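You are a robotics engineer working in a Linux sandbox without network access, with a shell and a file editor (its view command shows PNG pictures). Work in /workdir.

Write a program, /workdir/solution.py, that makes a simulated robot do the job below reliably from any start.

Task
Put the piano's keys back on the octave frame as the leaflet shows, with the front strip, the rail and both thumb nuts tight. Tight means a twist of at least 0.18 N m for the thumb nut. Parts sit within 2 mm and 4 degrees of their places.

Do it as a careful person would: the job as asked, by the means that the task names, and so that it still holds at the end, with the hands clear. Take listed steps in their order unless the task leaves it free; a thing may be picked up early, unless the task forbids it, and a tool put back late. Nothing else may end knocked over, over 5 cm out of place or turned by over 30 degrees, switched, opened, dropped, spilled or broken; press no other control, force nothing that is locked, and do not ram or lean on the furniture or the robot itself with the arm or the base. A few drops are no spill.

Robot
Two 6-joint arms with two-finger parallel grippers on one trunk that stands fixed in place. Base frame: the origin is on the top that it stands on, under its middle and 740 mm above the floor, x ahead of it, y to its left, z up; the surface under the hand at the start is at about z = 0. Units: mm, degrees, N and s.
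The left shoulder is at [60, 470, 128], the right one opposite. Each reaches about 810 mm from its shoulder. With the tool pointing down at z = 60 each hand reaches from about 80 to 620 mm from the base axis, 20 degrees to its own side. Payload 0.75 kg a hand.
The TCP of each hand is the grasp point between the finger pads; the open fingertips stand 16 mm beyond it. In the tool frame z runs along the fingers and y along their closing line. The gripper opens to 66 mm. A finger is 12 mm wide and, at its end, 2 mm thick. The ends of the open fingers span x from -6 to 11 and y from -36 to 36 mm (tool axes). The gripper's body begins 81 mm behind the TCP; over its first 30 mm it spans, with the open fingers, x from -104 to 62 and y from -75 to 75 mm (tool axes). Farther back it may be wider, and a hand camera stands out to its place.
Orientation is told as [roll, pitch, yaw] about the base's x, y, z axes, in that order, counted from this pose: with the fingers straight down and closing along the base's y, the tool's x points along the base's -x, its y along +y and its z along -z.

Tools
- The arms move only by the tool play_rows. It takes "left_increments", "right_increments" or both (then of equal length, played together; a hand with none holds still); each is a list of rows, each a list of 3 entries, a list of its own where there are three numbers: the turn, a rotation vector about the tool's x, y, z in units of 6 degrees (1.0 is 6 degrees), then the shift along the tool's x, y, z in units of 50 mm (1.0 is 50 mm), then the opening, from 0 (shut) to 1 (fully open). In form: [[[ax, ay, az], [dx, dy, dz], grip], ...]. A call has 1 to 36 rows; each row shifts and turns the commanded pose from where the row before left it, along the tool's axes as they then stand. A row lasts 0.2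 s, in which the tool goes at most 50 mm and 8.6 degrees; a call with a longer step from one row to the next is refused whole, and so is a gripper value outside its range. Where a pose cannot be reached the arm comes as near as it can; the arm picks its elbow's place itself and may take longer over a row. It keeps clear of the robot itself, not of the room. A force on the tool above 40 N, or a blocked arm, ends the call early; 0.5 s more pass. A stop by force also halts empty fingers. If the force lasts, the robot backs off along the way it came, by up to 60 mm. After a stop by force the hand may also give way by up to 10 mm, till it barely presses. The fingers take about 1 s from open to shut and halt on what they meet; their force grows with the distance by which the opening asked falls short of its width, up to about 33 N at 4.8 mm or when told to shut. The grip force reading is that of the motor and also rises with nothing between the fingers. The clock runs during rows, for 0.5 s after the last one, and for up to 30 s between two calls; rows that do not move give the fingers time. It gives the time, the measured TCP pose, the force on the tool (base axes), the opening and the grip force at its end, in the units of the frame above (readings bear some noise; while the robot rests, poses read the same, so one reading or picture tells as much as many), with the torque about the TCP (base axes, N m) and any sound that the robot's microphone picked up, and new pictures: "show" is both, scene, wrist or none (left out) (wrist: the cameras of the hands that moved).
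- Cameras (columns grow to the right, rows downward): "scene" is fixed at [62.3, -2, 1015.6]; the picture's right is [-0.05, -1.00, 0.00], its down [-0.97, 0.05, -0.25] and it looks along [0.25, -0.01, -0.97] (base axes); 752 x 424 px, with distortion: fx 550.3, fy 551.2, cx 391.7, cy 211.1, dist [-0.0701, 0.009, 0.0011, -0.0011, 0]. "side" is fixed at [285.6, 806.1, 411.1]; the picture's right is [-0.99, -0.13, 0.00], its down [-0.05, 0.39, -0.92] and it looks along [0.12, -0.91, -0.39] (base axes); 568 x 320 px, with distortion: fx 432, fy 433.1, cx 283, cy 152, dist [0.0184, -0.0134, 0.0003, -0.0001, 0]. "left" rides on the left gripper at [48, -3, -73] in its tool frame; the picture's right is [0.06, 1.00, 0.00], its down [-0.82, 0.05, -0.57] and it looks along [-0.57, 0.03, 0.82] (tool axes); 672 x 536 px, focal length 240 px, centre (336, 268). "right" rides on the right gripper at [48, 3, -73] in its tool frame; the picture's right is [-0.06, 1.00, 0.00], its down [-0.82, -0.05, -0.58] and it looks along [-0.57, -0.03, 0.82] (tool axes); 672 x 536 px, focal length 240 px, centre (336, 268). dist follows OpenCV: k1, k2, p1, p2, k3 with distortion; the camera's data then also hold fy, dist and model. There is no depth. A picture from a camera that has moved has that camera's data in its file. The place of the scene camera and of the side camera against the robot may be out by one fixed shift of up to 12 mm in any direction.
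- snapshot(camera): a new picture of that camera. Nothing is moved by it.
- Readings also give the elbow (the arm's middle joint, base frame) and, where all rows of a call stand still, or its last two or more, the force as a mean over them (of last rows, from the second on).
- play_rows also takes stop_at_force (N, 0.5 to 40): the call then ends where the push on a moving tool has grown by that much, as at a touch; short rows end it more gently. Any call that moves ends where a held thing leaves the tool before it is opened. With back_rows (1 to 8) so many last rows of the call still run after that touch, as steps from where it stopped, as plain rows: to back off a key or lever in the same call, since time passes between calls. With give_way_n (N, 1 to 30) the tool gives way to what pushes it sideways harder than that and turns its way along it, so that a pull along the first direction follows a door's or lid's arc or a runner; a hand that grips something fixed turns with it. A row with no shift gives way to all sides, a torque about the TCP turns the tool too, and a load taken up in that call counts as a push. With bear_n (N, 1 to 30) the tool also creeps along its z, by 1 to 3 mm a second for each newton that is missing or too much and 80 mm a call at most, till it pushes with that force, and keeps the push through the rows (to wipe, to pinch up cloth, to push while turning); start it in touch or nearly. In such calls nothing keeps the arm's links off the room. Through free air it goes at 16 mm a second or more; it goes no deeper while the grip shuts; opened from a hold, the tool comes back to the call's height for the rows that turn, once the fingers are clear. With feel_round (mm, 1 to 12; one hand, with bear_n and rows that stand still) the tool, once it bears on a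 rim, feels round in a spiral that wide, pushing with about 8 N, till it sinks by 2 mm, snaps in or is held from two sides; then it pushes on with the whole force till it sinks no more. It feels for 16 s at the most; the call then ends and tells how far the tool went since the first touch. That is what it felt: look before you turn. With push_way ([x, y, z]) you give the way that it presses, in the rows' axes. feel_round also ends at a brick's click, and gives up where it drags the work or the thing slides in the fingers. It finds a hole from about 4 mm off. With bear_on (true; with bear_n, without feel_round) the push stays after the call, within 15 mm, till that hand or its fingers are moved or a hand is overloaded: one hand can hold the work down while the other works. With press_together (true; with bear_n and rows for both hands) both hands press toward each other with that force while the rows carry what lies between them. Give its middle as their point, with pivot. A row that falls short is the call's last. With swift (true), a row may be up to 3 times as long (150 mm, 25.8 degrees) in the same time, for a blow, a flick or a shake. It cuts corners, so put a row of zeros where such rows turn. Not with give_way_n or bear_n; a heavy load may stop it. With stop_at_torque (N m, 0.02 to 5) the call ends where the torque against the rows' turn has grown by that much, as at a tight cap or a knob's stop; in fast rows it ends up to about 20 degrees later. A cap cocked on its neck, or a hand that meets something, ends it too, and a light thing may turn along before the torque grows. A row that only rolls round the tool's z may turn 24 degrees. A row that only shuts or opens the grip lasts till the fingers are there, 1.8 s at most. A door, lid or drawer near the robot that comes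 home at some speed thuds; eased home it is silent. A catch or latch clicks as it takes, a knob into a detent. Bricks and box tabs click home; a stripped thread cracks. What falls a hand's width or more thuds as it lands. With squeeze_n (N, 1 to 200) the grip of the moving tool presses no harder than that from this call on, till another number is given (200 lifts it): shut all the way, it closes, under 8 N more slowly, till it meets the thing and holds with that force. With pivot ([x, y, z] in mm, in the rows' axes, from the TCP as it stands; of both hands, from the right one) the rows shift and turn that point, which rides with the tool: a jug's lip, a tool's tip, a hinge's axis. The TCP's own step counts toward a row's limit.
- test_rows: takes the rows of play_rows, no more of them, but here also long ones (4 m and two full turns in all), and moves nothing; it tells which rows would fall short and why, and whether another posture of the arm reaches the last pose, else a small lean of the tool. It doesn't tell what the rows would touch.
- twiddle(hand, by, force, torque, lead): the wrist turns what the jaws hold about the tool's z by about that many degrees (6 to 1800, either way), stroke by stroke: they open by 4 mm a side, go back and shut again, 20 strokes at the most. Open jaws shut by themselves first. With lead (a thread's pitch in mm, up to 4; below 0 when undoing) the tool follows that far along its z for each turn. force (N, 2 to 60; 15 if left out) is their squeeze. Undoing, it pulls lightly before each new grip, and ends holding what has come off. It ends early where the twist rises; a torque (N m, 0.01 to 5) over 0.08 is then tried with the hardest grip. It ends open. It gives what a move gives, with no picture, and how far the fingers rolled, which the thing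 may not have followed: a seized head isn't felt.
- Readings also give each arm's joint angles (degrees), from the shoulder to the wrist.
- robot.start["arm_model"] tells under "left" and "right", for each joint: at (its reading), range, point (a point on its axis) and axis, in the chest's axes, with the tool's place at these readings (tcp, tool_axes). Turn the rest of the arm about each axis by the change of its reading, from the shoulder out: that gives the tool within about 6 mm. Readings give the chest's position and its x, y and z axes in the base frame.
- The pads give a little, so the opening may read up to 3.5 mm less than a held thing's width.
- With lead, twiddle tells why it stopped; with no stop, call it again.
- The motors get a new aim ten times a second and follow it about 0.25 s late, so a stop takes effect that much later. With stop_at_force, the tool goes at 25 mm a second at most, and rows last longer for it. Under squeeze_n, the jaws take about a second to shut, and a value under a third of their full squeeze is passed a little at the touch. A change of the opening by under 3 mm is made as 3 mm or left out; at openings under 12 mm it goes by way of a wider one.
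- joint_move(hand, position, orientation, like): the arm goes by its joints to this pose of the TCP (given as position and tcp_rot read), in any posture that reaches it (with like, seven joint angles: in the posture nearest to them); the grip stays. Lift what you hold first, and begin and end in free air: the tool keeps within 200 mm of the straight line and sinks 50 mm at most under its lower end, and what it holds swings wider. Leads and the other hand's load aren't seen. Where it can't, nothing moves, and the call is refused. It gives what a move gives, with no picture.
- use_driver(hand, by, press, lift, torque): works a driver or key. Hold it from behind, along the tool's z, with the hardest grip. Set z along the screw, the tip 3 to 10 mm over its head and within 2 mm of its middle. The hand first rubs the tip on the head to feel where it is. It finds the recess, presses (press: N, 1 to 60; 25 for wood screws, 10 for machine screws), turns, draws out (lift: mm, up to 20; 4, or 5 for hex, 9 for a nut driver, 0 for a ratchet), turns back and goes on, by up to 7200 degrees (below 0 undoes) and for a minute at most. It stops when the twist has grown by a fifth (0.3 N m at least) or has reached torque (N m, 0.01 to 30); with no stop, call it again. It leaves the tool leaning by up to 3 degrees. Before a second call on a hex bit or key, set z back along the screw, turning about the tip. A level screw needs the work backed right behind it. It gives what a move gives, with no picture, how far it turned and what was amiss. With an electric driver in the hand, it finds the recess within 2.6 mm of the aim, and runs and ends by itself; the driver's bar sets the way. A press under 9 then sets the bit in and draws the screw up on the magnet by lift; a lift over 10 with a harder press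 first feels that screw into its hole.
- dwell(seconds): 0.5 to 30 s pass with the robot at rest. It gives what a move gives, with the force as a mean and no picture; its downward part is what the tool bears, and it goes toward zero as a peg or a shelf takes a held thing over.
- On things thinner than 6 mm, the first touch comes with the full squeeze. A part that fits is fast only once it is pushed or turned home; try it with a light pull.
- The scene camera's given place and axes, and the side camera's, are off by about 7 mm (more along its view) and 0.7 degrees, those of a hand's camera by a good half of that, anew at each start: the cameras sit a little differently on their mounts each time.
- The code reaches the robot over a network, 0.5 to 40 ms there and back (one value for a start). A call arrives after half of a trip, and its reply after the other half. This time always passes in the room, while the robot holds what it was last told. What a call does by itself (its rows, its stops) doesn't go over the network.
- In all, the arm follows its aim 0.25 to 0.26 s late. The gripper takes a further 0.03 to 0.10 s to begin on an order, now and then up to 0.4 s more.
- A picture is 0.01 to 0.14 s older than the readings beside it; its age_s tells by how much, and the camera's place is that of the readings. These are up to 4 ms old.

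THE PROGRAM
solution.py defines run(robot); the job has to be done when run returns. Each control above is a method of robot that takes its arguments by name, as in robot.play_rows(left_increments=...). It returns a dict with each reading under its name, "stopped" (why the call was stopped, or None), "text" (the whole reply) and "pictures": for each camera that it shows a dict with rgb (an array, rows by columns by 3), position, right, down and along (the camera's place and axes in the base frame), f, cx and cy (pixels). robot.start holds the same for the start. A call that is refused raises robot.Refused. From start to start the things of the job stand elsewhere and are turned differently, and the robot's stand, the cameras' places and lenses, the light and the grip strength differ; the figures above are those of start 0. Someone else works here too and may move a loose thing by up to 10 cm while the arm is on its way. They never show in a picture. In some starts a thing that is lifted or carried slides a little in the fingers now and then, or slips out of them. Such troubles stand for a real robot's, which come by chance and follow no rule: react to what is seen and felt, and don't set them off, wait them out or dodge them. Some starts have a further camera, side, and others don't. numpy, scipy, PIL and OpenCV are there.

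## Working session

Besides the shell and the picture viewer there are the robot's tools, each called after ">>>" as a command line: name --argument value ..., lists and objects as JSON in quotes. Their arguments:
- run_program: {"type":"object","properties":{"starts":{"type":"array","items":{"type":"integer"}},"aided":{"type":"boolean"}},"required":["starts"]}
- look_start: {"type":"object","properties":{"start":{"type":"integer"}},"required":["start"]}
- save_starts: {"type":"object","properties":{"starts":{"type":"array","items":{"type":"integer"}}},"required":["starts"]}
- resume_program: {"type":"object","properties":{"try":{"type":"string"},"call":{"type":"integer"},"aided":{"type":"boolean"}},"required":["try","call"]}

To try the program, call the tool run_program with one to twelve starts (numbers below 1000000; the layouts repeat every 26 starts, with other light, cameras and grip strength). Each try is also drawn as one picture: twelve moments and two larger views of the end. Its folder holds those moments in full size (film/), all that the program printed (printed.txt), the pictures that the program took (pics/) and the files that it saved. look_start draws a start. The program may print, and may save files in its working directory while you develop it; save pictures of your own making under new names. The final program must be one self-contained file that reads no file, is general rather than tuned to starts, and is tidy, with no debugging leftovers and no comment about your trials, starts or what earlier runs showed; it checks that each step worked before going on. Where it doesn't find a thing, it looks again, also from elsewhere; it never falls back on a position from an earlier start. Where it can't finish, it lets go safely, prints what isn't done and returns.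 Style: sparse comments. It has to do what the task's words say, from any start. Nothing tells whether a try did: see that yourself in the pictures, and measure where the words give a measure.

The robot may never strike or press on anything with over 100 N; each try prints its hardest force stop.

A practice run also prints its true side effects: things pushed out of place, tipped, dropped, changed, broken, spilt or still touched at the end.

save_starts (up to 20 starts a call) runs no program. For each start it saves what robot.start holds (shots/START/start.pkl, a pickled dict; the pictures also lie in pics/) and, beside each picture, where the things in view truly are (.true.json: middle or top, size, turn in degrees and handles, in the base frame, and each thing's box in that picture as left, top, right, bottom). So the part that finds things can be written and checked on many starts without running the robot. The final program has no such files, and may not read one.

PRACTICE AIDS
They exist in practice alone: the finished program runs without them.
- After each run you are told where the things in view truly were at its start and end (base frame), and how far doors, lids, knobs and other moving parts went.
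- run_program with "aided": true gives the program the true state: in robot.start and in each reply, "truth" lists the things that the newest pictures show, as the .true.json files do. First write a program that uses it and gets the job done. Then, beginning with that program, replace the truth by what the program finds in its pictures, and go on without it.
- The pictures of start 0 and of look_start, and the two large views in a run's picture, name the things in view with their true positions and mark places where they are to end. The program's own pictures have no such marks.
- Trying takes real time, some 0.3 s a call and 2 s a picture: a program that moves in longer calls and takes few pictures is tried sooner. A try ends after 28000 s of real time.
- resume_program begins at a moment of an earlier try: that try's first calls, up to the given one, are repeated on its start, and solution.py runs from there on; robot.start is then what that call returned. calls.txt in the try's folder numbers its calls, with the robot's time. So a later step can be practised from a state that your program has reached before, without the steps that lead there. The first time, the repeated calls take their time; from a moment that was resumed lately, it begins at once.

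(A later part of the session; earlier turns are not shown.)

```bash
cd /workdir; cat src/a_geometry.py src/b_arm.py
```

```text
"""Puts a piano octave back together with two arms and their hand cameras.

A model of the frame and the parts is fitted to the edges in each picture. That
gives the parts' poses and the arms' true joint angles, and steers each part onto
its pins. Units: mm and degrees.
"""
import copy
import itertools

import cv2
import numpy as np
from scipy.linalg import block_diag
from scipy.optimize import linear_sum_assignment
from scipy.spatial.transform import Rotation


class Trouble(Exception):
    """A step did not work out."""


# ---------------------------------------------------------------- poses

def pose(p=(0, 0, 0), rotation=np.eye(3)):
    T = np.eye(4)
    T[:3, :3], T[:3, 3] = rotation, p
    return T


def shift(x=0.0, y=0.0, z=0.0):
    return pose((x, y, z))


def rotvec(v):
    return Rotation.from_rotvec(v, degrees=True).as_matrix()


def turn(x=0.0, y=0.0, z=0.0):
    return pose(rotation=rotvec((x, y, z)))


def angles(rotation):
    return Rotation.from_matrix(rotation[:3, :3]).as_rotvec(degrees=True)


def heading(T):
    return np.degrees(np.arctan2(T[1, 0], T[0, 0]))


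def apply(T, points):
    return np.asarray(points, float) @ T[:3, :3].T + T[:3, 3]


def nudged(T, twist, centre):
    """T shifted, and turned about centre, along the base axes."""
    return pose(centre + twist[:3], rotvec(twist[3:])) @ pose(-centre) @ T


inv, norm = np.linalg.inv, np.linalg.norm
DOWN = turn(y=180)


# ---------------------------------------------------------------- the things

# Colour, and how much its hue and its lightness vary.
PAINTS = {
    'mat': (50, 84, 55, 0.1, 0.45), 'table': (115, 150, 185, 0.06, 0.3),
    'finger': (55, 55, 58, 0.07, 0.5), 'felt': (145, 42, 45, 0.18, 0.35),
    'plate': (80, 77, 80, 0.06, 0.45), 'plate side': (32, 30, 30, 0.1, 0.3),
    'wood': (226, 205, 162, 0.05, 0.17), 'wood side': (125, 104, 62, 0.1, 0.3),
    'white': (233, 233, 226, 0.045, 0.16), 'white side': (155, 155, 150, 0.06, 0.3),
    'black': (50, 49, 48, 0.07, 0.3), 'hole': (45, 35, 20, 0.1, 0.4),
    'brass': (135, 103, 6, 0.2, 0.35), 'brass side': (70, 60, 5, 0.2, 0.35),
    'brown': (150, 100, 72, 0.11, 0.4), 'brown side': (85, 47, 17, 0.1, 0.3),
    'steel': (180, 182, 178, 0.05, 0.3),
    'C': (200, 70, 70, 0.1, 0.2), 'D': (230, 145, 95, 0.1, 0.2), 'E': (222, 195, 75, 0.1, 0.2),
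    'F': (90, 162, 95, 0.1, 0.2), 'G': (75, 112, 190, 0.1, 0.2), 'A': (125, 85, 172, 0.1, 0.2),
    'B': (215, 155, 185, 0.1, 0.2)}
PAINT = {name: i for i, name in enumerate(PAINTS)}
COLOURS = np.log(np.array(list(PAINTS.values()))[:, :3] + 25.0)
DISTINCT = ~np.eye(len(PAINTS), dtype=bool)
for first, second in ('wood', 'wood side'), ('white side', 'wood side'), ('mat', 'plate side'):
    DISTINCT[PAINT[first], PAINT[second]] = DISTINCT[PAINT[second], PAINT[first]] = False
BRIGHT = COLOURS.max(1) > np.log(160)
PLATE, WOOD, WHITE = ('plate', 'plate side'), ('wood', 'wood side'), ('white', 'white side')


class Shape:
    """Boxes (x0, x1, y0, y1, z0, z1) and upright cylinders (x, y, r, z0, z1),
    each followed by the paints of its top and its sides."""

    def __init__(self, boxes, cylinders=()):
        self.boxes = np.sort(np.reshape([b[:6] for b in boxes], (-1, 3, 2)), axis=2)
        self.cylinders = np.reshape([c[:5] for c in cylinders], (-1, 5))
        self.paints = np.array([[PAINT[p] for p in s[-2:]] for s in (*boxes, *cylinders)])
        solids = [self.box_edges(box) for box in self.boxes] + [self.rims(*c) for c in self.cylinders]
        self.solids = [edges[:, :3] for edges in solids]
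        self.points, self.ways, lengths = np.split(np.vstack(solids), [3, 6], axis=1)
        # Points with low lots are used first, so short edges get more than their share.
        self.lots = np.arange(len(lengths)) * 0.618034 % 1 * np.where(lengths[:, 0] < 30, 0.45, 1)
        self.low, self.high = self.points.min(0), self.points.max(0)
        self.centre = (self.low + self.high) / 2

    @staticmethod
    def box_edges(box):
        """Rows of point, direction and length of its edge."""
        rows = []
        for axis, length in enumerate(np.ptp(box, axis=1)):
            lines = list(box)
            lines[axis] = np.linspace(*box[axis], 2 * int(length / 1.2) + 3)[1::2]
            points = np.moveaxis(np.stack(np.meshgrid(*lines, indexing='ij'), -1), axis, 2).reshape(-1, 3)
            rows.append(np.c_[points, np.tile([*np.eye(3)[axis], length], (len(points), 1))])
        return np.vstack(rows)

    @staticmethod
    def rims(x, y, r, *levels):
        a = np.tile(np.linspace(0, 2 * np.pi, int(5 * r) + 2, endpoint=False), 2)
        return np.c_[x + r * np.cos(a), y + r * np.sin(a), np.repeat(levels, len(a) // 2),
                     -np.sin(a), np.cos(a), 0 * a, 6.3 * r + 0 * a]

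    def cast(self, T, eye, rays):
        """Depth and paint of what each ray meets, with the shape at pose T."""
        depth, paint = np.full(len(rays), np.inf), np.zeros(len(rays), int)
        eye, rays = apply(inv(T), eye), rays @ T[:3, :3]
        rays = np.where(abs(rays) < 1e-9, 1e-9, rays)
        a, b = (self.low - 0.2 - eye) / rays, (self.high + 0.2 - eye) / rays
        near = np.minimum(a, b).max(1) < np.maximum(a, b).min(1)
        if not near.any():
            return depth, paint
        d = rays[near].T
        a, b = ((self.boxes[..., k] - eye)[..., None] / d for k in (0, 1))
        enter, leave = np.minimum(a, b), np.maximum(a, b).min(1)
        x, y, r, z0, z1 = (self.cylinders - [*eye[:2], 0, eye[2], eye[2]]).T[..., None]
        slope, middle = d[0] ** 2 + d[1] ** 2, d[0] * x + d[1] * y
        half = np.sqrt(np.maximum(middle ** 2 - slope * (x * x + y * y - r * r), 0))
        wall = np.vstack([enter[:, :2].max(1), (middle - half) / slope])
        lid = np.vstack([enter[:, 2], np.minimum(z0 / d[2], z1 / d[2])])
        leave = np.vstack([leave, np.minimum((middle + half) / slope, np.maximum(z0 / d[2], z1 / d[2]))])
        hit = np.maximum(wall, lid)
        hit[(hit >= leave) | (hit < 0)] = np.inf
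        first = hit.argmin(0), np.arange(d.shape[1])
        depth[near] = hit[first]
        sideways = wall[first] > lid[first]
        if abs(T[2, 1]) > 0.7:
            sideways = ~sideways
        paint[near] = self.paints[first[0], sideways.astype(int)]
        return depth, paint

    def distance(self, points):
        """From the nearest of these points."""
        p = points[:, None]
        x, y, r, z0, z1 = self.cylinders.T
        to_boxes = np.maximum(self.boxes[..., 0] - p, p - self.boxes[..., 1])
        to_cylinders = np.dstack([np.hypot(p[..., 0] - x, p[..., 1] - y) - r,
                                  np.maximum(z0 - p[..., 2], p[..., 2] - z1)])
        return min(norm(d.clip(0), axis=2).min(initial=np.inf) for d in (to_boxes, to_cylinders))


# Frame coordinates: x to the back, y to the left, z from the table.
MAT_TOP, PLATE_TOP, FELT_TOP, BACK_PIN_TOP, FRONT_PIN_TOP = 12.0, 26.2, 36.0, 62.5, 46.0
BLOCK_TOP, POST_TOP, STUD_TOP = 47.7, 57.0, 83.0
BACK_PINS_X, STUD_X, STUD_Y, SLOT_X = 93.5, 66.5, 104.0, -103.0
NOTES = 'C', 'C#', 'D', 'D#', 'E', 'F', 'F#', 'G', 'G#', 'A', 'A#', 'B'
PIN_Y = dict(zip(NOTES, [75.2 - 14.1 * i for i in range(5)] + [5.04 - 13.43 * i for i in range(7)]))
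WHITES = 'CDEFGAB'
HEAD_Y = {note: (3 - i) * 23.5 - PIN_Y[note] for i, note in enumerate(WHITES)}
DOT_X = -168.4


def frame_shape():
    boxes = [(-113.3, 114, -117.5, 117.5, MAT_TOP, PLATE_TOP, *PLATE)]
    cylinders = []
    for x in (-71.4, -16.4, BACK_PINS_X):
        boxes += [(x - 11, x + 11, -86, 86, PLATE_TOP, 33.8, *WOOD),
                  (x - 8.75, x + 8.75, -84.8, 84.8, 33.8, FELT_TOP, 'felt', 'felt')]
    for s in (-1, 1):
        boxes += [(x0, x1, s * y0, s * y1, PLATE_TOP, BLOCK_TOP, *PLATE) for x0, x1, y0, y1 in
                  ((-113.2, -88.3, 107, 116.6), (-113.2, -110, 96.4, 107), (-96, -88.3, 96.4, 107))]
        cylinders += [(STUD_X, s * STUD_Y, 8.7, PLATE_TOP, POST_TOP, *PLATE),
                      (STUD_X, s * STUD_Y, 3, POST_TOP, STUD_TOP, 'steel', 'steel')]
    return Shape(boxes, cylinders)


def white_shape(note):
    """Like every key, with its origin under the hole for the back pin."""
    y, w = HEAD_Y[note], 6.6 if note in 'CDE' else 6.3
    return Shape([(-185, -134.7, y - 11.3, y + 11.3, 0, 18.2, *WOOD),
                  (-134.7, 15, -w, w, 0, 18.2, *WOOD),
                  (-186, -185, y - 11.3, y + 11.3, 0, 18.2, *WHITE),
                  (-186, -134.7, y - 11.3, y + 11.3, 18.2, 19.8, *WHITE),
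                  (-134.7, -44.9, -w, w, 18.2, 19.8, *WHITE)],
                 [(0, 0, 2.4, 18, 18.22, 'hole', 'hole'), (DOT_X, y, 8.2, 19.6, 19.82, note, note)])


SHAPES = {note: white_shape(note) for note in WHITES}
SHAPES.update(
    frame=frame_shape(),
    black=Shape([(-133.3, 15, -6.2, 6.2, 0, 18.2, *WOOD),
                 (-131.9, -47.2, -5.3, 5.3, 18.2, 31.6, 'black', 'black')],
                [(0, 0, 2.4, 18, 18.22, 'hole', 'hole')]),
    strip=Shape([(-106, 106, -5.8, 5.8, 0, 26, 'brown', 'brown side')]),
    rail=Shape([(-116, 116, -14, 14, 2, 14, *PLATE)],
               [(x, 0, 3.4, 13.8, 14.02, 'hole', 'hole') for x in (-STUD_Y, STUD_Y)]),
    nut=Shape([], [(0, 0, 14, 0, 17.8, 'brass', 'brass side'), (0, 0, 3, 17.6, 17.82, 'hole', 'hole')]))
PINS = Shape([(x - 2, x + 2, -78, 78, FELT_TOP, top, 'steel', 'steel')
              for x, top in ((-71.4, FRONT_PIN_TOP), (-16.4, FRONT_PIN_TOP), (BACK_PINS_X, BACK_PIN_TOP))])


class Part:
    def __init__(self, kind, place):
        self.kind = kind
        self.place = place      # its pose in the base, or in its carrier
        self.carrier = None     # an arm or the frame
        self.misfits = np.zeros(len(WHITES))    # how unlike each white key it has looked

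    @property
    def shape(self):
        return SHAPES[self.kind]

    @property
    def pose(self):
        return self.place if self.carrier is None else self.carrier.pose @ self.place

    @property
    def centre(self):
        return apply(self.pose, self.shape.centre)

    def attach(self, carrier):
        T = self.pose
        self.carrier = carrier
        self.place = T if carrier is None else inv(carrier.pose) @ T


# ---------------------------------------------------------------- the arms

FINGER_TIP, FULL_GAP = 16.0, 66.0
JOINTS = [0, 1, 3, 4, 5, 6]
EASY_POSTURE = 40, 10, 80, 0, 90, 40
JOINT_MARGIN = np.array([4, 3, 8, 4, 3, 3])
DEAD_BAND = 0.25, 0.55, 0.4, 0.15, 0.15, 0.2


def camera_pose(picture):
    axes = np.array([picture['right'], picture['down'], picture['along']]).T
    return pose(picture['position'], Rotation.from_matrix(axes).as_matrix())


class Arm:
    """One arm. Poses are true ones: those of the joint readings plus their offsets."""

    def __init__(self, robot, side):
        self.robot, self.side = robot, side
        self.sign = 1 if side == 'left' else -1
        start = robot.start
        model = start['arm_model'][side]
        self.chest = pose(start['chest position'], np.array(start['chest axes']).T)
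        self.axes, self.pivots, self.zero, self.limits = (
            np.array(model[key], float)[JOINTS] for key in ('axis', 'point', 'at', 'range'))
        self.axes /= norm(self.axes, axis=1, keepdims=True)
        self.home = pose(model['tcp'], Rotation.from_matrix(np.array(model['tool_axes']).T).as_matrix())
        self.offset = np.zeros(6)
        self.read(start)
        self.command = self.q.copy()
        self.opening = 1.0
        self.read_mount = inv(self.forward(self.q)[0]) @ camera_pose(start['pictures'][side])
        self.mount = self.read_mount
        self.last_seen = self.pose
        # Each joint stops short of its aim by a sag, and by a dead band against its way.
        self.lag = np.c_[np.zeros(6), DEAD_BAND]
        self.lag_doubt = np.tile(np.diag([0.1, 0.03]), (6, 1, 1))

    def forward(self, q):
        """The tool's pose, and its shift and turn for a degree of each joint."""
        T, axes, pivots = self.chest, [], []
        for axis, pivot, R in zip(self.axes, self.pivots, rotvec(self.axes * (q - self.zero)[:, None])):
            axes.append(T[:3, :3] @ axis)
            pivots.append(apply(T, pivot))
            T = T @ pose(pivot - R @ pivot, R)
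        T = T @ self.home
        return T, np.c_[np.radians(np.cross(axes, T[:3, 3] - pivots)), axes].T

    def inverse(self, goal, q):
        q = np.array(q, float)
        for _ in range(40):
            T, J = self.forward(q)
            step = np.linalg.solve(J, np.r_[goal[:3, 3] - T[:3, 3], angles(goal @ inv(T))])
            size = abs(step).max()
            q += step * min(1, 15 / max(size, 1e-9))
            if size < 1e-3:
                return q
        return None

    def read(self, reply):
        R = Rotation.from_euler('xyz', reply[self.side + '_tcp_rot'], degrees=True).as_matrix()
        q = np.array(reply[self.side + '_joint angles'])[JOINTS]
        fine = self.inverse(pose(reply[self.side + '_position'], R) @ DOWN, q)
        self.q = q if fine is None else fine
        self.gap = reply[self.side + '_finger_gap']

    @property
    def pose(self):
        return self.forward(self.q + self.offset)[0]

    def reach(self, goal, margins=1):
        """The joint readings that put the tool at this pose, or None."""
        q = self.inverse(goal, EASY_POSTURE)
        if q is None:
            return None
        q = (q - self.offset + 180) % 360 - 180
        room = np.minimum(q - self.limits[:, 0], self.limits[:, 1] - q)
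        return q if (room > JOINT_MARGIN * margins).all() else None

    def move(self, *goals, step=30, **how):
        """Takes the tool along straight lines through these poses, and eases into the last."""
        path = [self.q]
        for goal in goals:
            first, last = path[-1], self.reach(goal)
            if last is None:
                raise Trouble(f'the {self.side} arm cannot reach {goal[:3, 3].round()}')
            start = self.forward(first + self.offset)[0][:3, 3]
            count = int(max(norm(goal[:3, 3] - start) / step, norm(last - first) / 10)) + 1
            shares = np.arange(1, count + 1) / count
            if goal is goals[-1]:
                shares = np.r_[0, shares][:-1]
                shares = np.r_[shares[1:], 1 - (1 - shares[-1]) * np.array([0.6, 0.3, 0.1, 0])]
            for t in shares:
                q = first + t * (last - first) + self.offset
                T = pose(start + t * (goal[:3, 3] - start), self.forward(q)[0][:3, :3])
                straight = self.inverse(T, q)
                path.append((q if straight is None else straight) - self.offset)
        return self.follow(path[1:], **how)

    def follow(self, path, touching=False, **how):
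        """Aims beyond each posture of the path by the joints' lag, and learns that lag."""
        start, way, aims = self.q, np.zeros(6), []
        for before, q in zip([start] + path, path):
            way = np.clip(way + (q - before) / 0.05, -1, 1)
            aims.append(q + self.lag[:, 0] + self.lag[:, 1] * way)
        reply = self.play(aims + aims[-1:], **how)
        self.lag_doubt += np.diag([1e-3 + (norm(self.q - start) / 60) ** 2, 1e-4])
        if not touching:
            h = np.c_[np.ones(6), way]
            surprise = self.command - self.q - (h * self.lag).sum(1)
            spread = np.einsum('jab,jb->ja', self.lag_doubt, h)
            gain = spread / ((h * spread).sum(1, keepdims=True) + 0.006) * (abs(way[:, None]) == 1)
            self.lag += gain * surprise[:, None]
            self.lag[:, 1] = self.lag[:, 1].clip(0.03, 1.2)
            self.lag_doubt -= gain[:, :, None] * spread[:, None]
        return reply

    def play(self, aims, gap=None, **how):
        self.opening = self.opening if gap is None else gap / FULL_GAP
        rows, T = [], self.forward(self.command)[0]
        for aim in aims:
            goal = self.forward(aim)[0]
            parts = int(max(norm(angles(inv(T) @ goal)) / 8.4, norm(goal[:3, 3] - T[:3, 3]) / 48)) + 1
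            for left in range(parts, 0, -1):
                step = inv(T) @ goal
                turning, shifting = angles(step) / left, step[:3, 3] / left
                rows.append([(turning / 6).tolist(), (shifting / 50).tolist(), self.opening])
                T = T @ pose(shifting, rotvec(turning))
        for i in range(0, len(rows), 36):
            reply = self.robot.play_rows(**{self.side + '_increments': rows[i:i + 36]}, **how)
            self.read(reply)
            if reply['stopped'] or 'out of reach' in reply['text']:
                self.command = self.q.copy()
                raise Trouble(f'the {self.side} arm stopped: {reply["stopped"] or "out of reach"}')
        self.command = aims[-1]
        return reply

    def steer(self, point, aside, yaw, drop=0.0):
        """A small step down. The wrist alone, whose joints stick least, adds a shift of the
        point and a turn about it."""
        tool, J = self.forward(self.q + self.offset)
        moves = J[:3] + np.radians(np.cross(J[3:].T, point - tool[:3, 3])).T
        step = np.linalg.solve(J, [0, 0, -drop, 0, 0, 0])
        step[3:] += np.linalg.solve(np.vstack([moves[:2], J[5]])[:, 3:], [*aside[:2], yaw])
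        count = int(abs(drop) / 4) + 1
        self.play([self.command + step * (i + 1) / count for i in range(count)])

    def set_fingers(self, gap):
        self.play([self.command] * 2, gap=gap)
```

```bash
cd /workdir; cat src/c_view.py src/d_scene.py
```

```text
# ---------------------------------------------------------------- pictures

# The outline of a finger as its camera sees it: (x, y beyond the pad, z) in the tool's axes.
FINGER = np.array([(-36, 12, -70), (-36, 8.5, -50), (0.1, -0.1, 15.2), (10.1, 0.2, 16.2),
                   (18, 23.4, -29.5), (25, 23.4, -40), (25, 300, -40), (-36, 300, -70)])
FINGER_EDGES = np.array([(FINGER[3], (15, 14.5, -12)), (FINGER[2], FINGER[3]), ((-6, 1.6, -1), FINGER[2])])


class View:
    def __init__(self, arm, picture):
        self.arm = arm
        q = arm.inverse(camera_pose(picture) @ inv(arm.read_mount), arm.q)
        if q is not None:
            arm.q = q
        self.T = arm.pose @ arm.mount
        self.f, self.middle = picture['f'], np.array([picture['cx'] - 0.5, picture['cy'] + 0.2])
        rgb = picture['rgb'].astype(np.float32)
        self.size = np.array(rgb.shape[1::-1])
        self.log = np.log(cv2.GaussianBlur(rgb, (0, 0), 0.7) + 25)
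        self.light = cv2.GaussianBlur((rgb / 255) ** 1.5, (0, 0), 0.7)
        self.gap = arm.gap
        self.mask_fingers()

    def mask_fingers(self):
        mask = np.zeros(self.size[::-1], np.uint8)
        for s in (-1, 1):
            finger = (FINGER + [0, self.gap / 2, 0]) * [1, s, 1]
            outline = self.project(finger, self.arm.mount)[0].astype(np.int32)
            cv2.fillPoly(mask, [outline], 1)
        mask[[0, -1]] = mask[:, [0, -1]] = 1
        self.clear = cv2.dilate(mask, np.ones((7, 7), np.uint8)) == 0

    def without(self, things):
        """This view with the things blanked out."""
        mask = self.clear.astype(np.uint8)
        for thing in things:
            camera = inv(thing.pose) @ self.T
            for uv, depth in (self.project(points, camera) for points in thing.shape.solids):
                if (depth > 10).any():
                    cv2.fillConvexPoly(mask, cv2.convexHull(uv[depth > 10].astype(np.int32)), 0)
        other = copy.copy(self)
        other.clear = mask > 0
        return other

    def project(self, points, T=None):
        c = apply(inv(self.T if T is None else T), points)
        return self.middle + self.f * c[:, :2] / np.maximum(c[:, 2:], 1), c[:, 2]

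    def shows(self, uv):
        x, y = np.clip(uv, 0, self.size - 1).astype(int).T
        return self.clear[y, x]

    def rays(self, uv):
        return np.c_[(uv - self.middle) / self.f, np.ones(len(uv))] @ self.T[:3, :3].T

    def colours(self, points):
        """The colour at each point of a grid, and whether it is in sight."""
        uv = self.project(points.reshape(-1, 3))[0]
        spots = uv.reshape(*points.shape[:2], 2).clip(-9, 9999).astype(np.float32)
        return cv2.remap(self.log, spots, None, cv2.INTER_LINEAR), self.shows(uv).reshape(points.shape[:2])

    def likeness(self, points, name):
        colours, shown = self.colours(points)
        off = colours - COLOURS[PAINT[name]]
        hue, light = PAINTS[name][3:]
        distance = ((off[..., ::2] - off[..., 1:2]) ** 2).sum(2) / hue ** 2 + (off.mean(2) / light) ** 2
        return (shown / (1 + (distance / 7) ** 2)).astype(np.float32)

    def outline(self, points, ways, T=None):
        """Pixels, edge normals, depths, pixels per mm, and how a point's shift moves its edge."""
        T = self.T if T is None else T
        uv, depth = self.project(points, T)
        along = (self.project(points + 0.1 * ways, T)[0] - uv) / 0.1
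        scale = norm(along, axis=1) + 1e-9
        normal = along[:, ::-1] * [1, -1] / scale[:, None]
        slope = np.c_[self.f * normal, -(normal * (uv - self.middle)).sum(1)] @ T[:3, :3].T
        return uv, normal, depth, scale, slope / np.maximum(depth, 1)[:, None]

    def gradients(self, image, uv, normal, steps):
        spots = (uv[:, None] + steps[:, None] * normal[:, None]
                 + np.array([-1.5, 0, 1.5])[:, None, None, None] * (normal[:, ::-1] * [1, -1])[:, None])
        spots = spots.reshape(3 * len(uv), -1, 2).astype(np.float32)
        values = cv2.remap(image, spots, None, cv2.INTER_LINEAR, borderMode=cv2.BORDER_REPLICATE)
        values = values.reshape(3, len(uv), -1, 3).mean(0)
        return values[:, 2:] - values[:, :-2]

    def edge_scores(self, uv, normal, paint_a, paint_b, steps):
        """How much the inner steps along each normal look like an edge from paint b to paint a."""
        hue = np.eye(3) - 0.7 / 3
        seen = self.gradients(self.log, uv, normal, steps) @ hue
        expected = (COLOURS[paint_a] - COLOURS[paint_b]) @ hue
        score = np.einsum('nkc,nc->nk', seen, expected / norm(expected, axis=1, keepdims=True))
        return score * np.maximum(score, 0) / (norm(seen, axis=2) + 1e-4)

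    def find_edges(self, uv, normal, paint_a, paint_b, reach):
        """How far along its normal each edge lies, and how clear it is."""
        steps, each = np.arange(-reach - 1.5, reach + 1.6, 0.5), np.arange(len(uv))
        score = self.edge_scores(uv, normal, paint_a, paint_b, steps)
        seen = self.gradients(self.light, uv, normal, steps)
        steps = steps[1:-1]
        k = (score * np.exp(-0.5 * (steps / reach) ** 2))[:, 2:-2].argmax(1) + 2
        strength = score[each, k]
        peak = np.einsum('nkc,nc->nk', seen, seen[each, k])
        for _ in range(2):
            k = k + (peak[each, k + 1] > peak[each, k]) - (peak[each, k - 1] > peak[each, k])
            k = np.clip(k, 1, len(steps) - 2)
        a, b, c = (peak[each, k + i] for i in (-1, 0, 1))
        found = steps[k] + 0.5 * np.clip(0.5 * (a - c) / np.minimum(a - 2 * b + c, -1e-12), -1, 1)
        return found, np.clip((strength - 0.015) / 0.06, 0, 1)

    def rough_step(self, uv, normal, paint_a, paint_b, J, doubt, reach=40):
        """Samples the doubt for the step that brings the most edges near their like."""
        scores = self.edge_scores(uv, normal, paint_a, paint_b, np.arange(-reach - 1, reach + 2))
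        scores = np.tanh(scores / 0.2).astype(np.float32)
        scores[:, [0, -1]] = 0
        root = np.linalg.cholesky(doubt)
        draws = np.random.default_rng(0).normal(size=(1200, len(doubt)))
        draws[0] = 0
        best, each = draws[:1], np.arange(len(uv))[:, None]
        for spread, blur in ((1.5, 2.5), (0.5, 1.8), (0.2, 1.2), (0.08, 0.8)):
            tries = best[np.arange(len(draws)) % len(best)] + spread * draws
            k = np.clip(np.round(J @ root @ tries.T).astype(int) + reach, 0, 2 * reach)
            smooth = cv2.GaussianBlur(scores, (15, 1), blur)
            merit = smooth[each, k].mean(0) / (1 + (tries ** 2).sum(1) / 150)
            best = tries[np.argsort(-merit)[:12]]
        return root @ best[0]


def solve_edges(J, found, weight, prior, sofar, reach):
    """Robust least squares for the step that moves the model's edges onto the found ones."""
    step = np.zeros(J.shape[1])
    noise = max(1.2, reach / 2)
    for i in range(7):
        width = max(0.5, reach / 1.5 / 1.3 ** i)
        w = weight / (1 + ((found - J @ step) / width) ** 2) ** 2 / noise ** 2
        information = J.T @ (J * w[:, None]) + prior
        step = np.linalg.solve(information, J.T @ (w * found) - prior @ sofar)
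    return step, information, (abs(found - J @ step) < 1) * (weight > 0.1)


def twist_columns(slope, points, centre):
    return np.c_[slope, np.radians(np.cross(points - centre, slope))]


def calibrate_mount(view):
    """Finds where the camera sits on its hand, from the fingertips against the table."""
    points, ways = [], []
    for s in (-1, 1):
        for a, b in (FINGER_EDGES + [0, view.gap / 2, 0]) * [1, s, 1]:
            points.append(a + np.linspace(0.2, 0.8, 10)[:, None] * (b - a))
            ways.append(np.tile(s * (b - a) / norm(b - a), (10, 1)))
    points, ways = np.vstack(points), np.vstack(ways)
    start = view.arm.read_mount
    blue = view.log[..., 2] - 0.7 * view.log[..., 0]
    normal = view.outline(points, ways, start)[1]
    tries = np.mgrid[-13:13:21j, -13:13:21j, -13:13:21j].reshape(3, -1).T
    uv = view.project((points - tries[:, None]).reshape(-1, 3), start)[0].reshape(len(tries), -1, 2)
    outside, inside = (blue[tuple(np.round(uv + d * normal).astype(int).T[::-1])] for d in (3, -3))
    x = np.r_[tries[(outside - inside).mean(0).argmax()], 0, 0, 0]
    prior = np.diag(np.array([4, 4, 4, 0.35, 0.35, 0.35]) ** -2.0) * 0.1
    table, finger = (np.full(len(points), PAINT[name]) for name in ('table', 'finger'))
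    for reach in (5, 3, 2):
        mount = nudged(start, x, start[:3, 3])
        uv, normal, _, _, slope = view.outline(points, ways, mount)
        found, weight = view.find_edges(uv, normal, table, finger, reach)
        J = -twist_columns(slope, points, mount[:3, 3])
        step, _, good = solve_edges(J, found, weight, prior, x, reach)
        x += step
    if good.mean() < 0.7:
        return False
    view.arm.mount = nudged(start, x, start[:3, 3])
    return True


# ---------------------------------------------------------------- the model of the scene

# How far a part may be from where it is believed: shifts and turns in its carrier's axes.
LYING = 3, 3, 0.1, 0.05, 0.05, 2
SEATED = 0.3, 0.3, 0.3, 0.2, 0.2, 0.15
HELD = 3, 0.6, 1.5, 0.7, 2, 0.5
ANYHOW = 3, 3, 4, 3, 3, 2
GOOD_MATCH = 0.6


class Scene:
    def __init__(self, arms):
        self.arms = arms
        self.frame = Part('frame', shift(x=300))
        self.mat, self.green = None, np.zeros((0, 2))
        self.parts = []
        # Covariance of both arms' joint offsets and of the frame's x, y and heading.
        self.doubt = np.diag(np.array([1, 1, 1, 3, 3, 3] * 2 + [100, 100, 30.0]) ** 2)

    def missing(self, kind):
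        kinds = WHITES if kind in WHITES else [kind]
        return sum(STOCK[k] for k in kinds) > sum(p.kind in kinds for p in self.parts)

    def on_mat(self, points, margin=0.0):
        if self.mat is None:
            return np.ones(len(points), bool)
        place, half = self.mat
        return (abs(apply(inv(place), points)[:, :2]) < half + margin).all(1)

    def cast(self, view, uv, things):
        """Depth, paint and thing (-1 for the ground) at these pixels."""
        eye, rays = view.T[:3, 3], view.rays(uv)
        fall = np.maximum(-rays[:, 2], 1e-3)
        mat = self.on_mat(eye + rays * ((eye[2] - MAT_TOP) / fall)[:, None])
        depth = (eye[2] - MAT_TOP * mat + 0.5) / fall
        paint, owner = np.where(mat, PAINT['mat'], PAINT['table']), np.full(len(uv), -1)
        for i, thing in enumerate(things):
            d, p = thing.shape.cast(thing.pose, eye, rays)
            nearer = d < depth
            depth[nearer], paint[nearer], owner[nearer] = d[nearer], p[nearer], i
        return depth, paint, owner

    def edges(self, view, things):
        """Points on the edges that the picture should show."""
        poses = [thing.pose for thing in things]
        points = np.vstack([apply(T, t.shape.points) for t, T in zip(things, poses)])
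        ways = np.vstack([t.shape.ways @ T[:3, :3].T for t, T in zip(things, poses)])
        owner = np.repeat(np.arange(len(things)), [len(t.shape.lots) for t in things])
        lots = np.concatenate([t.shape.lots for t in things])
        uv, normal, depth, scale, slope = view.outline(points, ways)
        k = np.flatnonzero((depth > 20) & view.shows(uv) & (scale > 0.2) & (lots < scale * 0.3))
        spots = uv[k] + np.array([0.3, -0.3, 1.7, -1.7])[:, None, None] * normal[k]
        met, paint, _ = (a.reshape(4, -1) for a in self.cast(view, spots.reshape(-1, 2), things))
        shown = ((abs(met[:2].min(0) - depth[k]) < 0.012 * depth[k])
                 & DISTINCT[paint[0], paint[1]] & (paint[:2] == paint[2:]).all(0))
        k = k[shown]
        return points[k], slope[k], owner[k], (uv[k], normal[k], paint[0, shown], paint[1, shown])

    def things_for(self, view):
        return [self.frame] + [p for p in self.parts if p.carrier in (None, self.frame, view.arm)]

    def fit(self, view, free=None, things=None, frame_shift=(0, 0, 0), rough=True, learn=True):
        """Moves the arm's offsets and the things until their edges lie on the picture's. Those in
        free may move by as much as it gives. Returns how well each thing in sight matches, 0 to 1."""
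        arm, frame, free = view.arm, self.frame, free or {}
        things = things or self.things_for(view)
        own = slice(0, 6) if arm is self.arms[0] else slice(6, 12)
        moved = inv(arm.last_seen) @ arm.pose
        doubt = self.doubt + np.diag([0] * 12 + [0.05, 0.05, 0.002])
        doubt[own, own] += np.eye(6) * (0.002 + (norm(moved[:3, 3]) + 3 * norm(angles(moved))) / 3e3)
        spreads = [free.get(p, {None: LYING, frame: SEATED, arm: HELD}[p.carrier]) for p in things[1:]]
        doubt = block_diag(doubt, np.diag(np.ravel(spreads) ** 2))
        prior, x = inv(doubt), np.zeros(len(doubt))
        offsets, places = [a.offset for a in self.arms], [t.place for t in things]
        standing = np.array([thing.carrier is not arm for thing in things])

        def assume(x):
            for a, offset, change in zip(self.arms, offsets, (x[:6], x[6:12])):
                a.offset = offset + change
            twists = np.r_[x[12:14], 0, 0, 0, x[14:]].reshape(-1, 6)
            for thing, place, twist in zip(things, places, twists):
                thing.place = nudged(place, twist, apply(place, thing.shape.centre))
            view.T = arm.pose @ arm.mount

        def linearised():
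            assume(x)
            points, slope, owner, edges = self.edges(view, things)
            tool, joints = arm.forward(arm.q + arm.offset)
            J = np.zeros((len(points), len(x)))
            J[:, own] = -twist_columns(slope, points, tool[:3, 3]) @ joints * standing[owner, None]
            crosswise = np.zeros(len(points), bool)
            for i, thing in enumerate(things):
                k = owner == i
                crosswise[k] = np.greater(*abs(slope[k] @ thing.pose[:3, :3]).T[[0, 1]])
                if thing is frame or thing.carrier is frame:
                    J[k, 12:15] = twist_columns(slope[k], points[k], frame.centre)[:, [0, 1, 5]]
                if i:
                    axes = thing.carrier.pose[:3, :3] if thing.carrier else np.eye(3)
                    J[k, 9 + 6 * i:15 + 6 * i] = (
                        twist_columns(slope[k], points[k], thing.centre) @ block_diag(axes, axes))
            return J, owner, crosswise, edges

        x[12:15] = frame_shift
        for i in [0] * rough + [things.index(part) for part in free]:
            J, owner, _, edges = linearised()
            k = np.flatnonzero(owner == i if i else standing[owner])
            k, block = k[::len(k) // 400 + 1], slice(9 + 6 * i if i else 0, 15 + 6 * i)
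            if len(k) > 10:
                x[block] += view.rough_step(*(e[k] for e in edges), J[k, block], doubt[block, block])
        for reach in (6, 4, 2.5, 2):
            J, owner, crosswise, edges = linearised()
            if len(J) < 12:
                assume(0 * x)
                return {}
            step, information, good = solve_edges(J, *view.find_edges(*edges, reach), prior, x, reach)
            x += step
        assume(x)
        match, weight = {}, np.where(BRIGHT[edges[2]] | BRIGHT[edges[3]], 1, 0.3)
        for i, thing in enumerate(things):
            its = np.array([t is thing or (t.carrier is thing and t not in free) for t in things])[owner] * weight
            if its.sum() >= 6:
                ways = (0.2 + (good @ (its * k) + 1) / (its @ k + 1) for k in (crosswise, ~crosswise))
                match[thing] = min(good @ its / its.sum(), *ways)
        weight *= standing[owner]
        if good @ weight < 0.55 * weight.sum():
            x[:15] = 0
            match = {thing: share for thing, share in match.items() if thing.carrier is arm}
            assume(x)
        elif learn:
            self.doubt, arm.last_seen = inv(information)[:15, :15], arm.pose
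        for thing, place in zip(things[1:], places[1:]):
            if match.get(thing, 0) < GOOD_MATCH or (thing.carrier is frame and thing not in free):
                thing.place = place
        return match
```

```bash
cd /workdir; cat src/e_search.py src/f_plan.py
```

```text
# ---------------------------------------------------------------- finding things

CELL = 2.5
STOCK = {**dict.fromkeys(WHITES, 1), 'black': 5, 'nut': 2, 'rail': 1, 'strip': 1}


def level_grid(centre, half, z):
    y, x = np.mgrid[-half:half + 1, -half:half + 1] * CELL
    return np.dstack([x + centre[0], y + centre[1], z + 0 * x])


def resting(shape, roll=0.0):
    """The pose in which a shape lies on z = 0, its middle over the origin."""
    T = turn(x=roll) @ pose(-shape.centre)
    return shift(z=-min(apply(T, shape.points)[:, 2].min(), apply(T, [0, 0, 0])[2])) @ T


def proposals(view, solids, ground, headings, count, radius=340):
    """Poses, best first, at which the two main paints of these (shape, pose) show from above."""
    half = int(max(norm(apply(T, shape.points)[:, :2], axis=1).max() for shape, T in solids) / CELL) + 5
    eye = np.array([0, 0, 1e5])
    rays = (level_grid((0, 0), half, 0).reshape(-1, 3) - eye) / 1e5
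    depths, paints = np.array([shape.cast(T, eye, rays) for shape, T in solids]).transpose(1, 0, 2)
    heights = (1e5 - depths.min(0)).reshape(2 * half + 1, -1)
    paints = np.where(heights > 0, paints[depths.argmin(0), np.arange(len(rays))].reshape(heights.shape), -1)
    centre, layers = view.T[:2, 3] + view.T[:2, 2] * radius / 4, []
    areas = np.bincount(paints[paints >= 0].astype(int))
    for paint in [p for p in np.argsort(-areas)[:2] if areas[p] > 0.12 * areas.max()]:
        inside = (paints == paint).astype(np.float32)
        ring = cv2.dilate(inside, np.ones((9, 9))) - cv2.dilate(inside, np.ones((3, 3)))
        z = ground + np.median(heights[inside > 0])
        likeness = view.likeness(level_grid(centre, int(radius / CELL), z), list(PAINTS)[paint])
        layers.append((likeness, inside / inside.sum() - 0.8 * ring / ring.sum()))
    scores = []
    for angle in headings:
        M = cv2.getRotationMatrix2D((half, half), -angle, 1)
        maps = [cv2.filter2D(likeness, -1, cv2.warpAffine(kernel, M, kernel.shape),
                             borderType=cv2.BORDER_CONSTANT) for likeness, kernel in layers]
        scores.append(np.prod(np.maximum(maps, 0), 0) ** (1 / len(maps)))
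    best, which = np.max(scores, 0), np.argmax(scores, 0)
    grid = level_grid(centre, int(radius / CELL), ground)
    for _ in range(count):
        at = np.unravel_index(best.argmax(), best.shape)
        if best[at] < 0.38:
            return
        T = pose(grid[at]) @ turn(z=headings[which[at]])
        yield T.copy()
        best[(abs(apply(inv(T), grid)[..., :2]) < [half * CELL / 2, 11]).all(2)] = 0


def note_misfits(view, T):
    """How unlike each white key the one at this pose looks: by its dot, and by where its head sits."""
    across = np.linspace(-20, 20, 41)
    x, y = np.meshgrid(np.linspace(-157, -139, 7), across)
    head = view.likeness(apply(T, np.dstack([x, y, 19.8 + 0 * x])), 'white').mean(1)
    middle = across[np.convolve(head, np.hanning(31), 'same').argmax()]
    x, y = np.mgrid[-5:5:7j, -5:5:7j]
    white = np.median(view.colours(apply(T, np.dstack([x - 148, y + middle, 19.8 + 0 * x])))[0], (0, 1))
    r, a = np.mgrid[2:7:6j, 0:6.1:20j]
    dot, shown = view.colours(apply(T, np.dstack([DOT_X + r * np.cos(a), middle + r * np.sin(a), 19.8 + 0 * r])))
    if not shown.all():
        return np.zeros(len(WHITES))
    tints = np.vstack([dot.mean((0, 1)) - white, COLOURS[[PAINT[n] for n in WHITES]] - COLOURS[PAINT['white']]])
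    tints = np.c_[tints - tints.mean(1, keepdims=True), 0.3 * tints.mean(1)]
    tints /= norm(tints, axis=1, keepdims=True) + 1e-6
    misfits = (norm(tints[1:] - tints[0], axis=1) / 0.15) ** 2 + ((middle - np.array([*HEAD_Y.values()])) / 2) ** 2
    return np.minimum(misfits - misfits.min(), 20) * (200 / norm(view.T[:3, 3] - apply(T, [DOT_X, 0, 0]))) ** 3


def name_keys(scene, view):
    """Shares out the free notes among the loose white keys."""
    keys = [p for p in scene.parts if p.kind in WHITES and p.carrier is None]
    free = [i for i, note in enumerate(WHITES) if all(p.kind != note for p in scene.parts if p.carrier)]
    for key in keys:
        others = [thing for thing in scene.things_for(view) if thing is not key]
        key.misfits = 0.8 * key.misfits + note_misfits(view.without(others), key.pose)
    if keys:
        for i, k in zip(*linear_sum_assignment([key.misfits[free] for key in keys])):
            keys[i].kind = WHITES[free[k]]


def find_frame(scene, view):
    frame = scene.frame
    seated = [p for p in scene.parts if p.carrier is frame]
    solids = [(frame.shape, np.eye(4))] + [(p.shape, p.place) for p in seated]
    for T in proposals(view, solids, 0, np.arange(-60, 61, 3), 3):
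        moved = np.r_[T[:2, 3] - frame.pose[:2, 3], heading(T) - heading(frame.pose)]
        if scene.fit(view, things=[frame] + seated, frame_shift=moved, rough=False).get(frame, 0) > GOOD_MATCH:
            return True
    return False


def find_mat(scene, view):
    """Widens the mat's rectangle to the green that this picture shows."""
    grid = level_grid(view.T[:2, 3], 160, MAT_TOP)
    green = cv2.blur(view.likeness(grid, 'mat'), (3, 3)) > 0.5
    green = cv2.morphologyEx(green.astype(np.uint8), cv2.MORPH_OPEN, np.ones((5, 5)))
    scene.green = np.vstack([scene.green, grid[green > 0][:, :2]])
    if len(scene.green) > 500:
        centre, size, angle = cv2.minAreaRect(scene.green.astype(np.float32))
        quarter = round(angle / 90)
        scene.mat = shift(*centre) @ turn(z=angle - 90 * quarter), np.roll(size, quarter) / 2


def find_parts(scene, view, radius=340):
    """Adds the missing parts that this picture shows."""
    for model in ('D', 'black', 'nut', 'rail', 'strip'):
        shape = SHAPES[model]
        rest = resting(shape)
        headings = np.arange(0, {'nut': 1, 'rail': 180, 'strip': 180}.get(model, 360), 4)
        if not scene.missing(model):
            continue
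        for T in proposals(view.without(scene.things_for(view)), [(shape, rest)], MAT_TOP, headings, 9, radius):
            if not scene.on_mat(T[None, :3, 3] + [80, 0, 0], 110)[0]:
                continue
            if not scene.on_mat(T[None, :3, 3], 5)[0]:
                eye = view.T[:3, 3]
                T[:3, 3] += (T[:3, 3] - eye) * MAT_TOP / (eye[2] - MAT_TOP - shape.high[2])
                T[2, 3] = 0
            part = confirmed(scene, view, Part(model, T @ rest))
            if part:
                scene.parts.append(part)
            if not scene.missing(model):
                break
    name_keys(scene, view)


def confirmed(scene, view, part):
    """The fitted part, if most of it is in sight and its edges and colours are there."""
    things, shape = scene.things_for(view), part.shape
    along = np.linspace(-0.53, 0.53, 24)[:, None] * (shape.high - shape.low) * [1, 0, 0]
    spine = shape.centre * [1, 1, 1.8] + along
    if not view.without(things).shows(view.project(apply(part.pose, spine))[0]).mean() > 0.7:
        return None
    for _ in range(2 if part.kind in WHITES else 1):
        if part.kind in WHITES:
            misfits = note_misfits(view, part.pose)
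            if not misfits.any():
                return None
            part.kind = WHITES[misfits.argmin()]
        share = scene.fit(view, {part: LYING}, things + [part], rough=False, learn=False).get(part, 0)
    uv = view.project(apply(part.pose, spine))[0]
    depth, paint, owner = scene.cast(view, uv, things + [part])
    points, own = (view.T[:3, 3] + view.rays(uv) * depth[:, None])[None], owner == len(things)
    colours = [view.likeness(points[:, own & (paint == p)], list(PAINTS)[p]).mean()
               for p in set(paint[own]) if (paint[own] == p).sum() > 4]
    if share > GOOD_MATCH and view.shows(uv[[0, -1]]).any() and colours and min(colours) > 0.45:
        return part


# ---------------------------------------------------------------- grips and plans

CARRY = 100.0       # how high a carried part's underside, or an empty hand's tips, travel
TIP = np.array([5, 0, FINGER_TIP])
FINGER_BODY = np.array([(x, y, FINGER_TIP - h) for h in (0, 3, 6, 9, 13, 18, 26, 36)
                        for x in np.linspace(-0.4 * h, 10 + 0.17 * h, 4)
                        for y in np.linspace(0, 2 + 0.45 * h, 3)])

# Where a part is held: its width there, the place along it, and how deep the fingertips reach.
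HOLDS = {**{note: (13, -95, 12) for note in WHITES}, 'F': (13, -95, 7), 'black': (10.6, -80, 9),
         'strip': (11.6, 0, 9), 'rail': (28, 0, 9), 'nut': (28, 0, 11)}


def seats():
    """Name, kind and seat of each part, in the leaflet's order."""
    keys = [(f'key {note}', 'black' if '#' in note else note, shift(BACK_PINS_X, PIN_Y[note], FELT_TOP))
            for note in sorted(NOTES, key=len)]
    return keys + [('front strip', 'strip', shift(SLOT_X, 0, PLATE_TOP) @ turn(z=90)),
                   ('rail', 'rail', shift(STUD_X, 0, POST_TOP - 2) @ turn(z=90)),
                   ('left thumb nut', 'nut', shift(STUD_X, STUD_Y, POST_TOP + 12)),
                   ('right thumb nut', 'nut', shift(STUD_X, -STUD_Y, POST_TOP + 12))]


def alike(kind, T):
    """The poses at which a part looks as it does at T."""
    turns = {'strip': (0, 180), 'rail': (0, 180), 'nut': (0, 45, -45, 90, -90, 135, -135, 180)}
    return [T @ turn(z=angle) for angle in turns.get(kind, [0])]


def grips(kind, final):
    """Tool poses in the part's axes, best first. For its seat a key is held with the camera over its front."""
    _, middle, depth = HOLDS[kind]
    if kind in ('strip', 'rail'):
        choices = itertools.product(range(-60, 61, 15), [0], range(-30, 21, 10))
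    elif kind == 'nut':
        choices = [(0, 0, 0)]
    else:
        choices = itertools.product([0, -12, 12] + [-24, 24, 40] * (not final), [0] + [180] * (not final), [0])
    return [shift(middle + along, 0, SHAPES[kind].high[2] - depth) @ turn(z=flip) @ turn(y=lean) @ DOWN @ pose(-TIP)
            for along, flip, lean in sorted(choices, key=lambda c: (c[0] / 30) ** 2 + (c[2] / 15) ** 2 + c[2] / 99)]


def finger_room(scene, tool, gap, part):
    """How far the fingers stay from everything but this part."""
    points = apply(tool, np.vstack([(FINGER_BODY + [0, gap / 2, 0]) * [1, s, 1] for s in (-1, 1)]))
    solids = [(p.shape, p.pose) for p in (scene.frame, *scene.parts) if p is not part]
    return min(shape.distance(apply(inv(T), points)) for shape, T in solids + [(PINS, scene.frame.pose)])


def opening_for(scene, tool, part):
    """The opening that keeps the fingers clearest of the part and of its neighbours, and that clearance."""
    width = HOLDS[part.kind][0]
    room, gap = max((min(finger_room(scene, tool, width + 2 * spare, part), spare), width + 2 * spare)
                    for spare in (2, 3, 4, 6, 8))
    return gap, room


def reaches(arm, place, grip):
    """Whether the arm can work at this place, and lift the part from it."""
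    return all(arm.reach(shift(z=z) @ place @ grip, 3) is not None for z in (max(CARRY - place[2, 3], 40), 0))


def carries(scene, part, source, goals, final):
    """Arm, grip, source and goal with which one hand takes the part from the source to one of the goals."""
    arms = sorted(scene.arms, key=lambda arm: -arm.sign * (goals[0] @ shift(*part.shape.centre))[1, 3])
    for least in (4, 1):
        for grip, arm in itertools.product(grips(part.kind, final), arms):
            goal = next((T for T in goals if reaches(arm, T, grip)), None)
            for start in alike(part.kind, source) if goal is not None else []:
                if reaches(arm, start, grip) and opening_for(scene, start @ grip, part)[1] >= least:
                    return arm, grip, start, goal
    return None


def table_spots(scene, part):
    """Places on the table along the mat's front edge, where both arms reach."""
    mat, half = scene.mat
    across = apply(inv(mat), [mat[0, 3] - half[0], 0, 0])[1]
    spots = []
    for aside in (0, -30, 30):
        for angle in [0] if part.kind == 'nut' else [90, -90]:
            middle = apply(mat, [-half[0] - (36 if part.kind == 'nut' else 28), across + aside, 0])
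            spots.append(shift(*middle[:2]) @ turn(z=heading(mat) + angle) @ shift(-HOLDS[part.kind][1]))
    return spots


def plan(scene, part, seat):
    """Arm, grip and where the part goes next: its seat, or a spot from which the other arm takes it."""
    goals = alike(part.kind, scene.frame.pose @ seat)
    found = carries(scene, part, part.pose, goals, True)
    final = found is not None
    for spot in [] if final else table_spots(scene, part):
        if carries(scene, part, spot, goals, True):
            found = carries(scene, part, part.pose, [spot], False)
            if found:
                break
    if not found:
        raise Trouble('no arm can take it to its place')
    arm, grip, part.place, goal = found
    return arm, grip, goal, final
```

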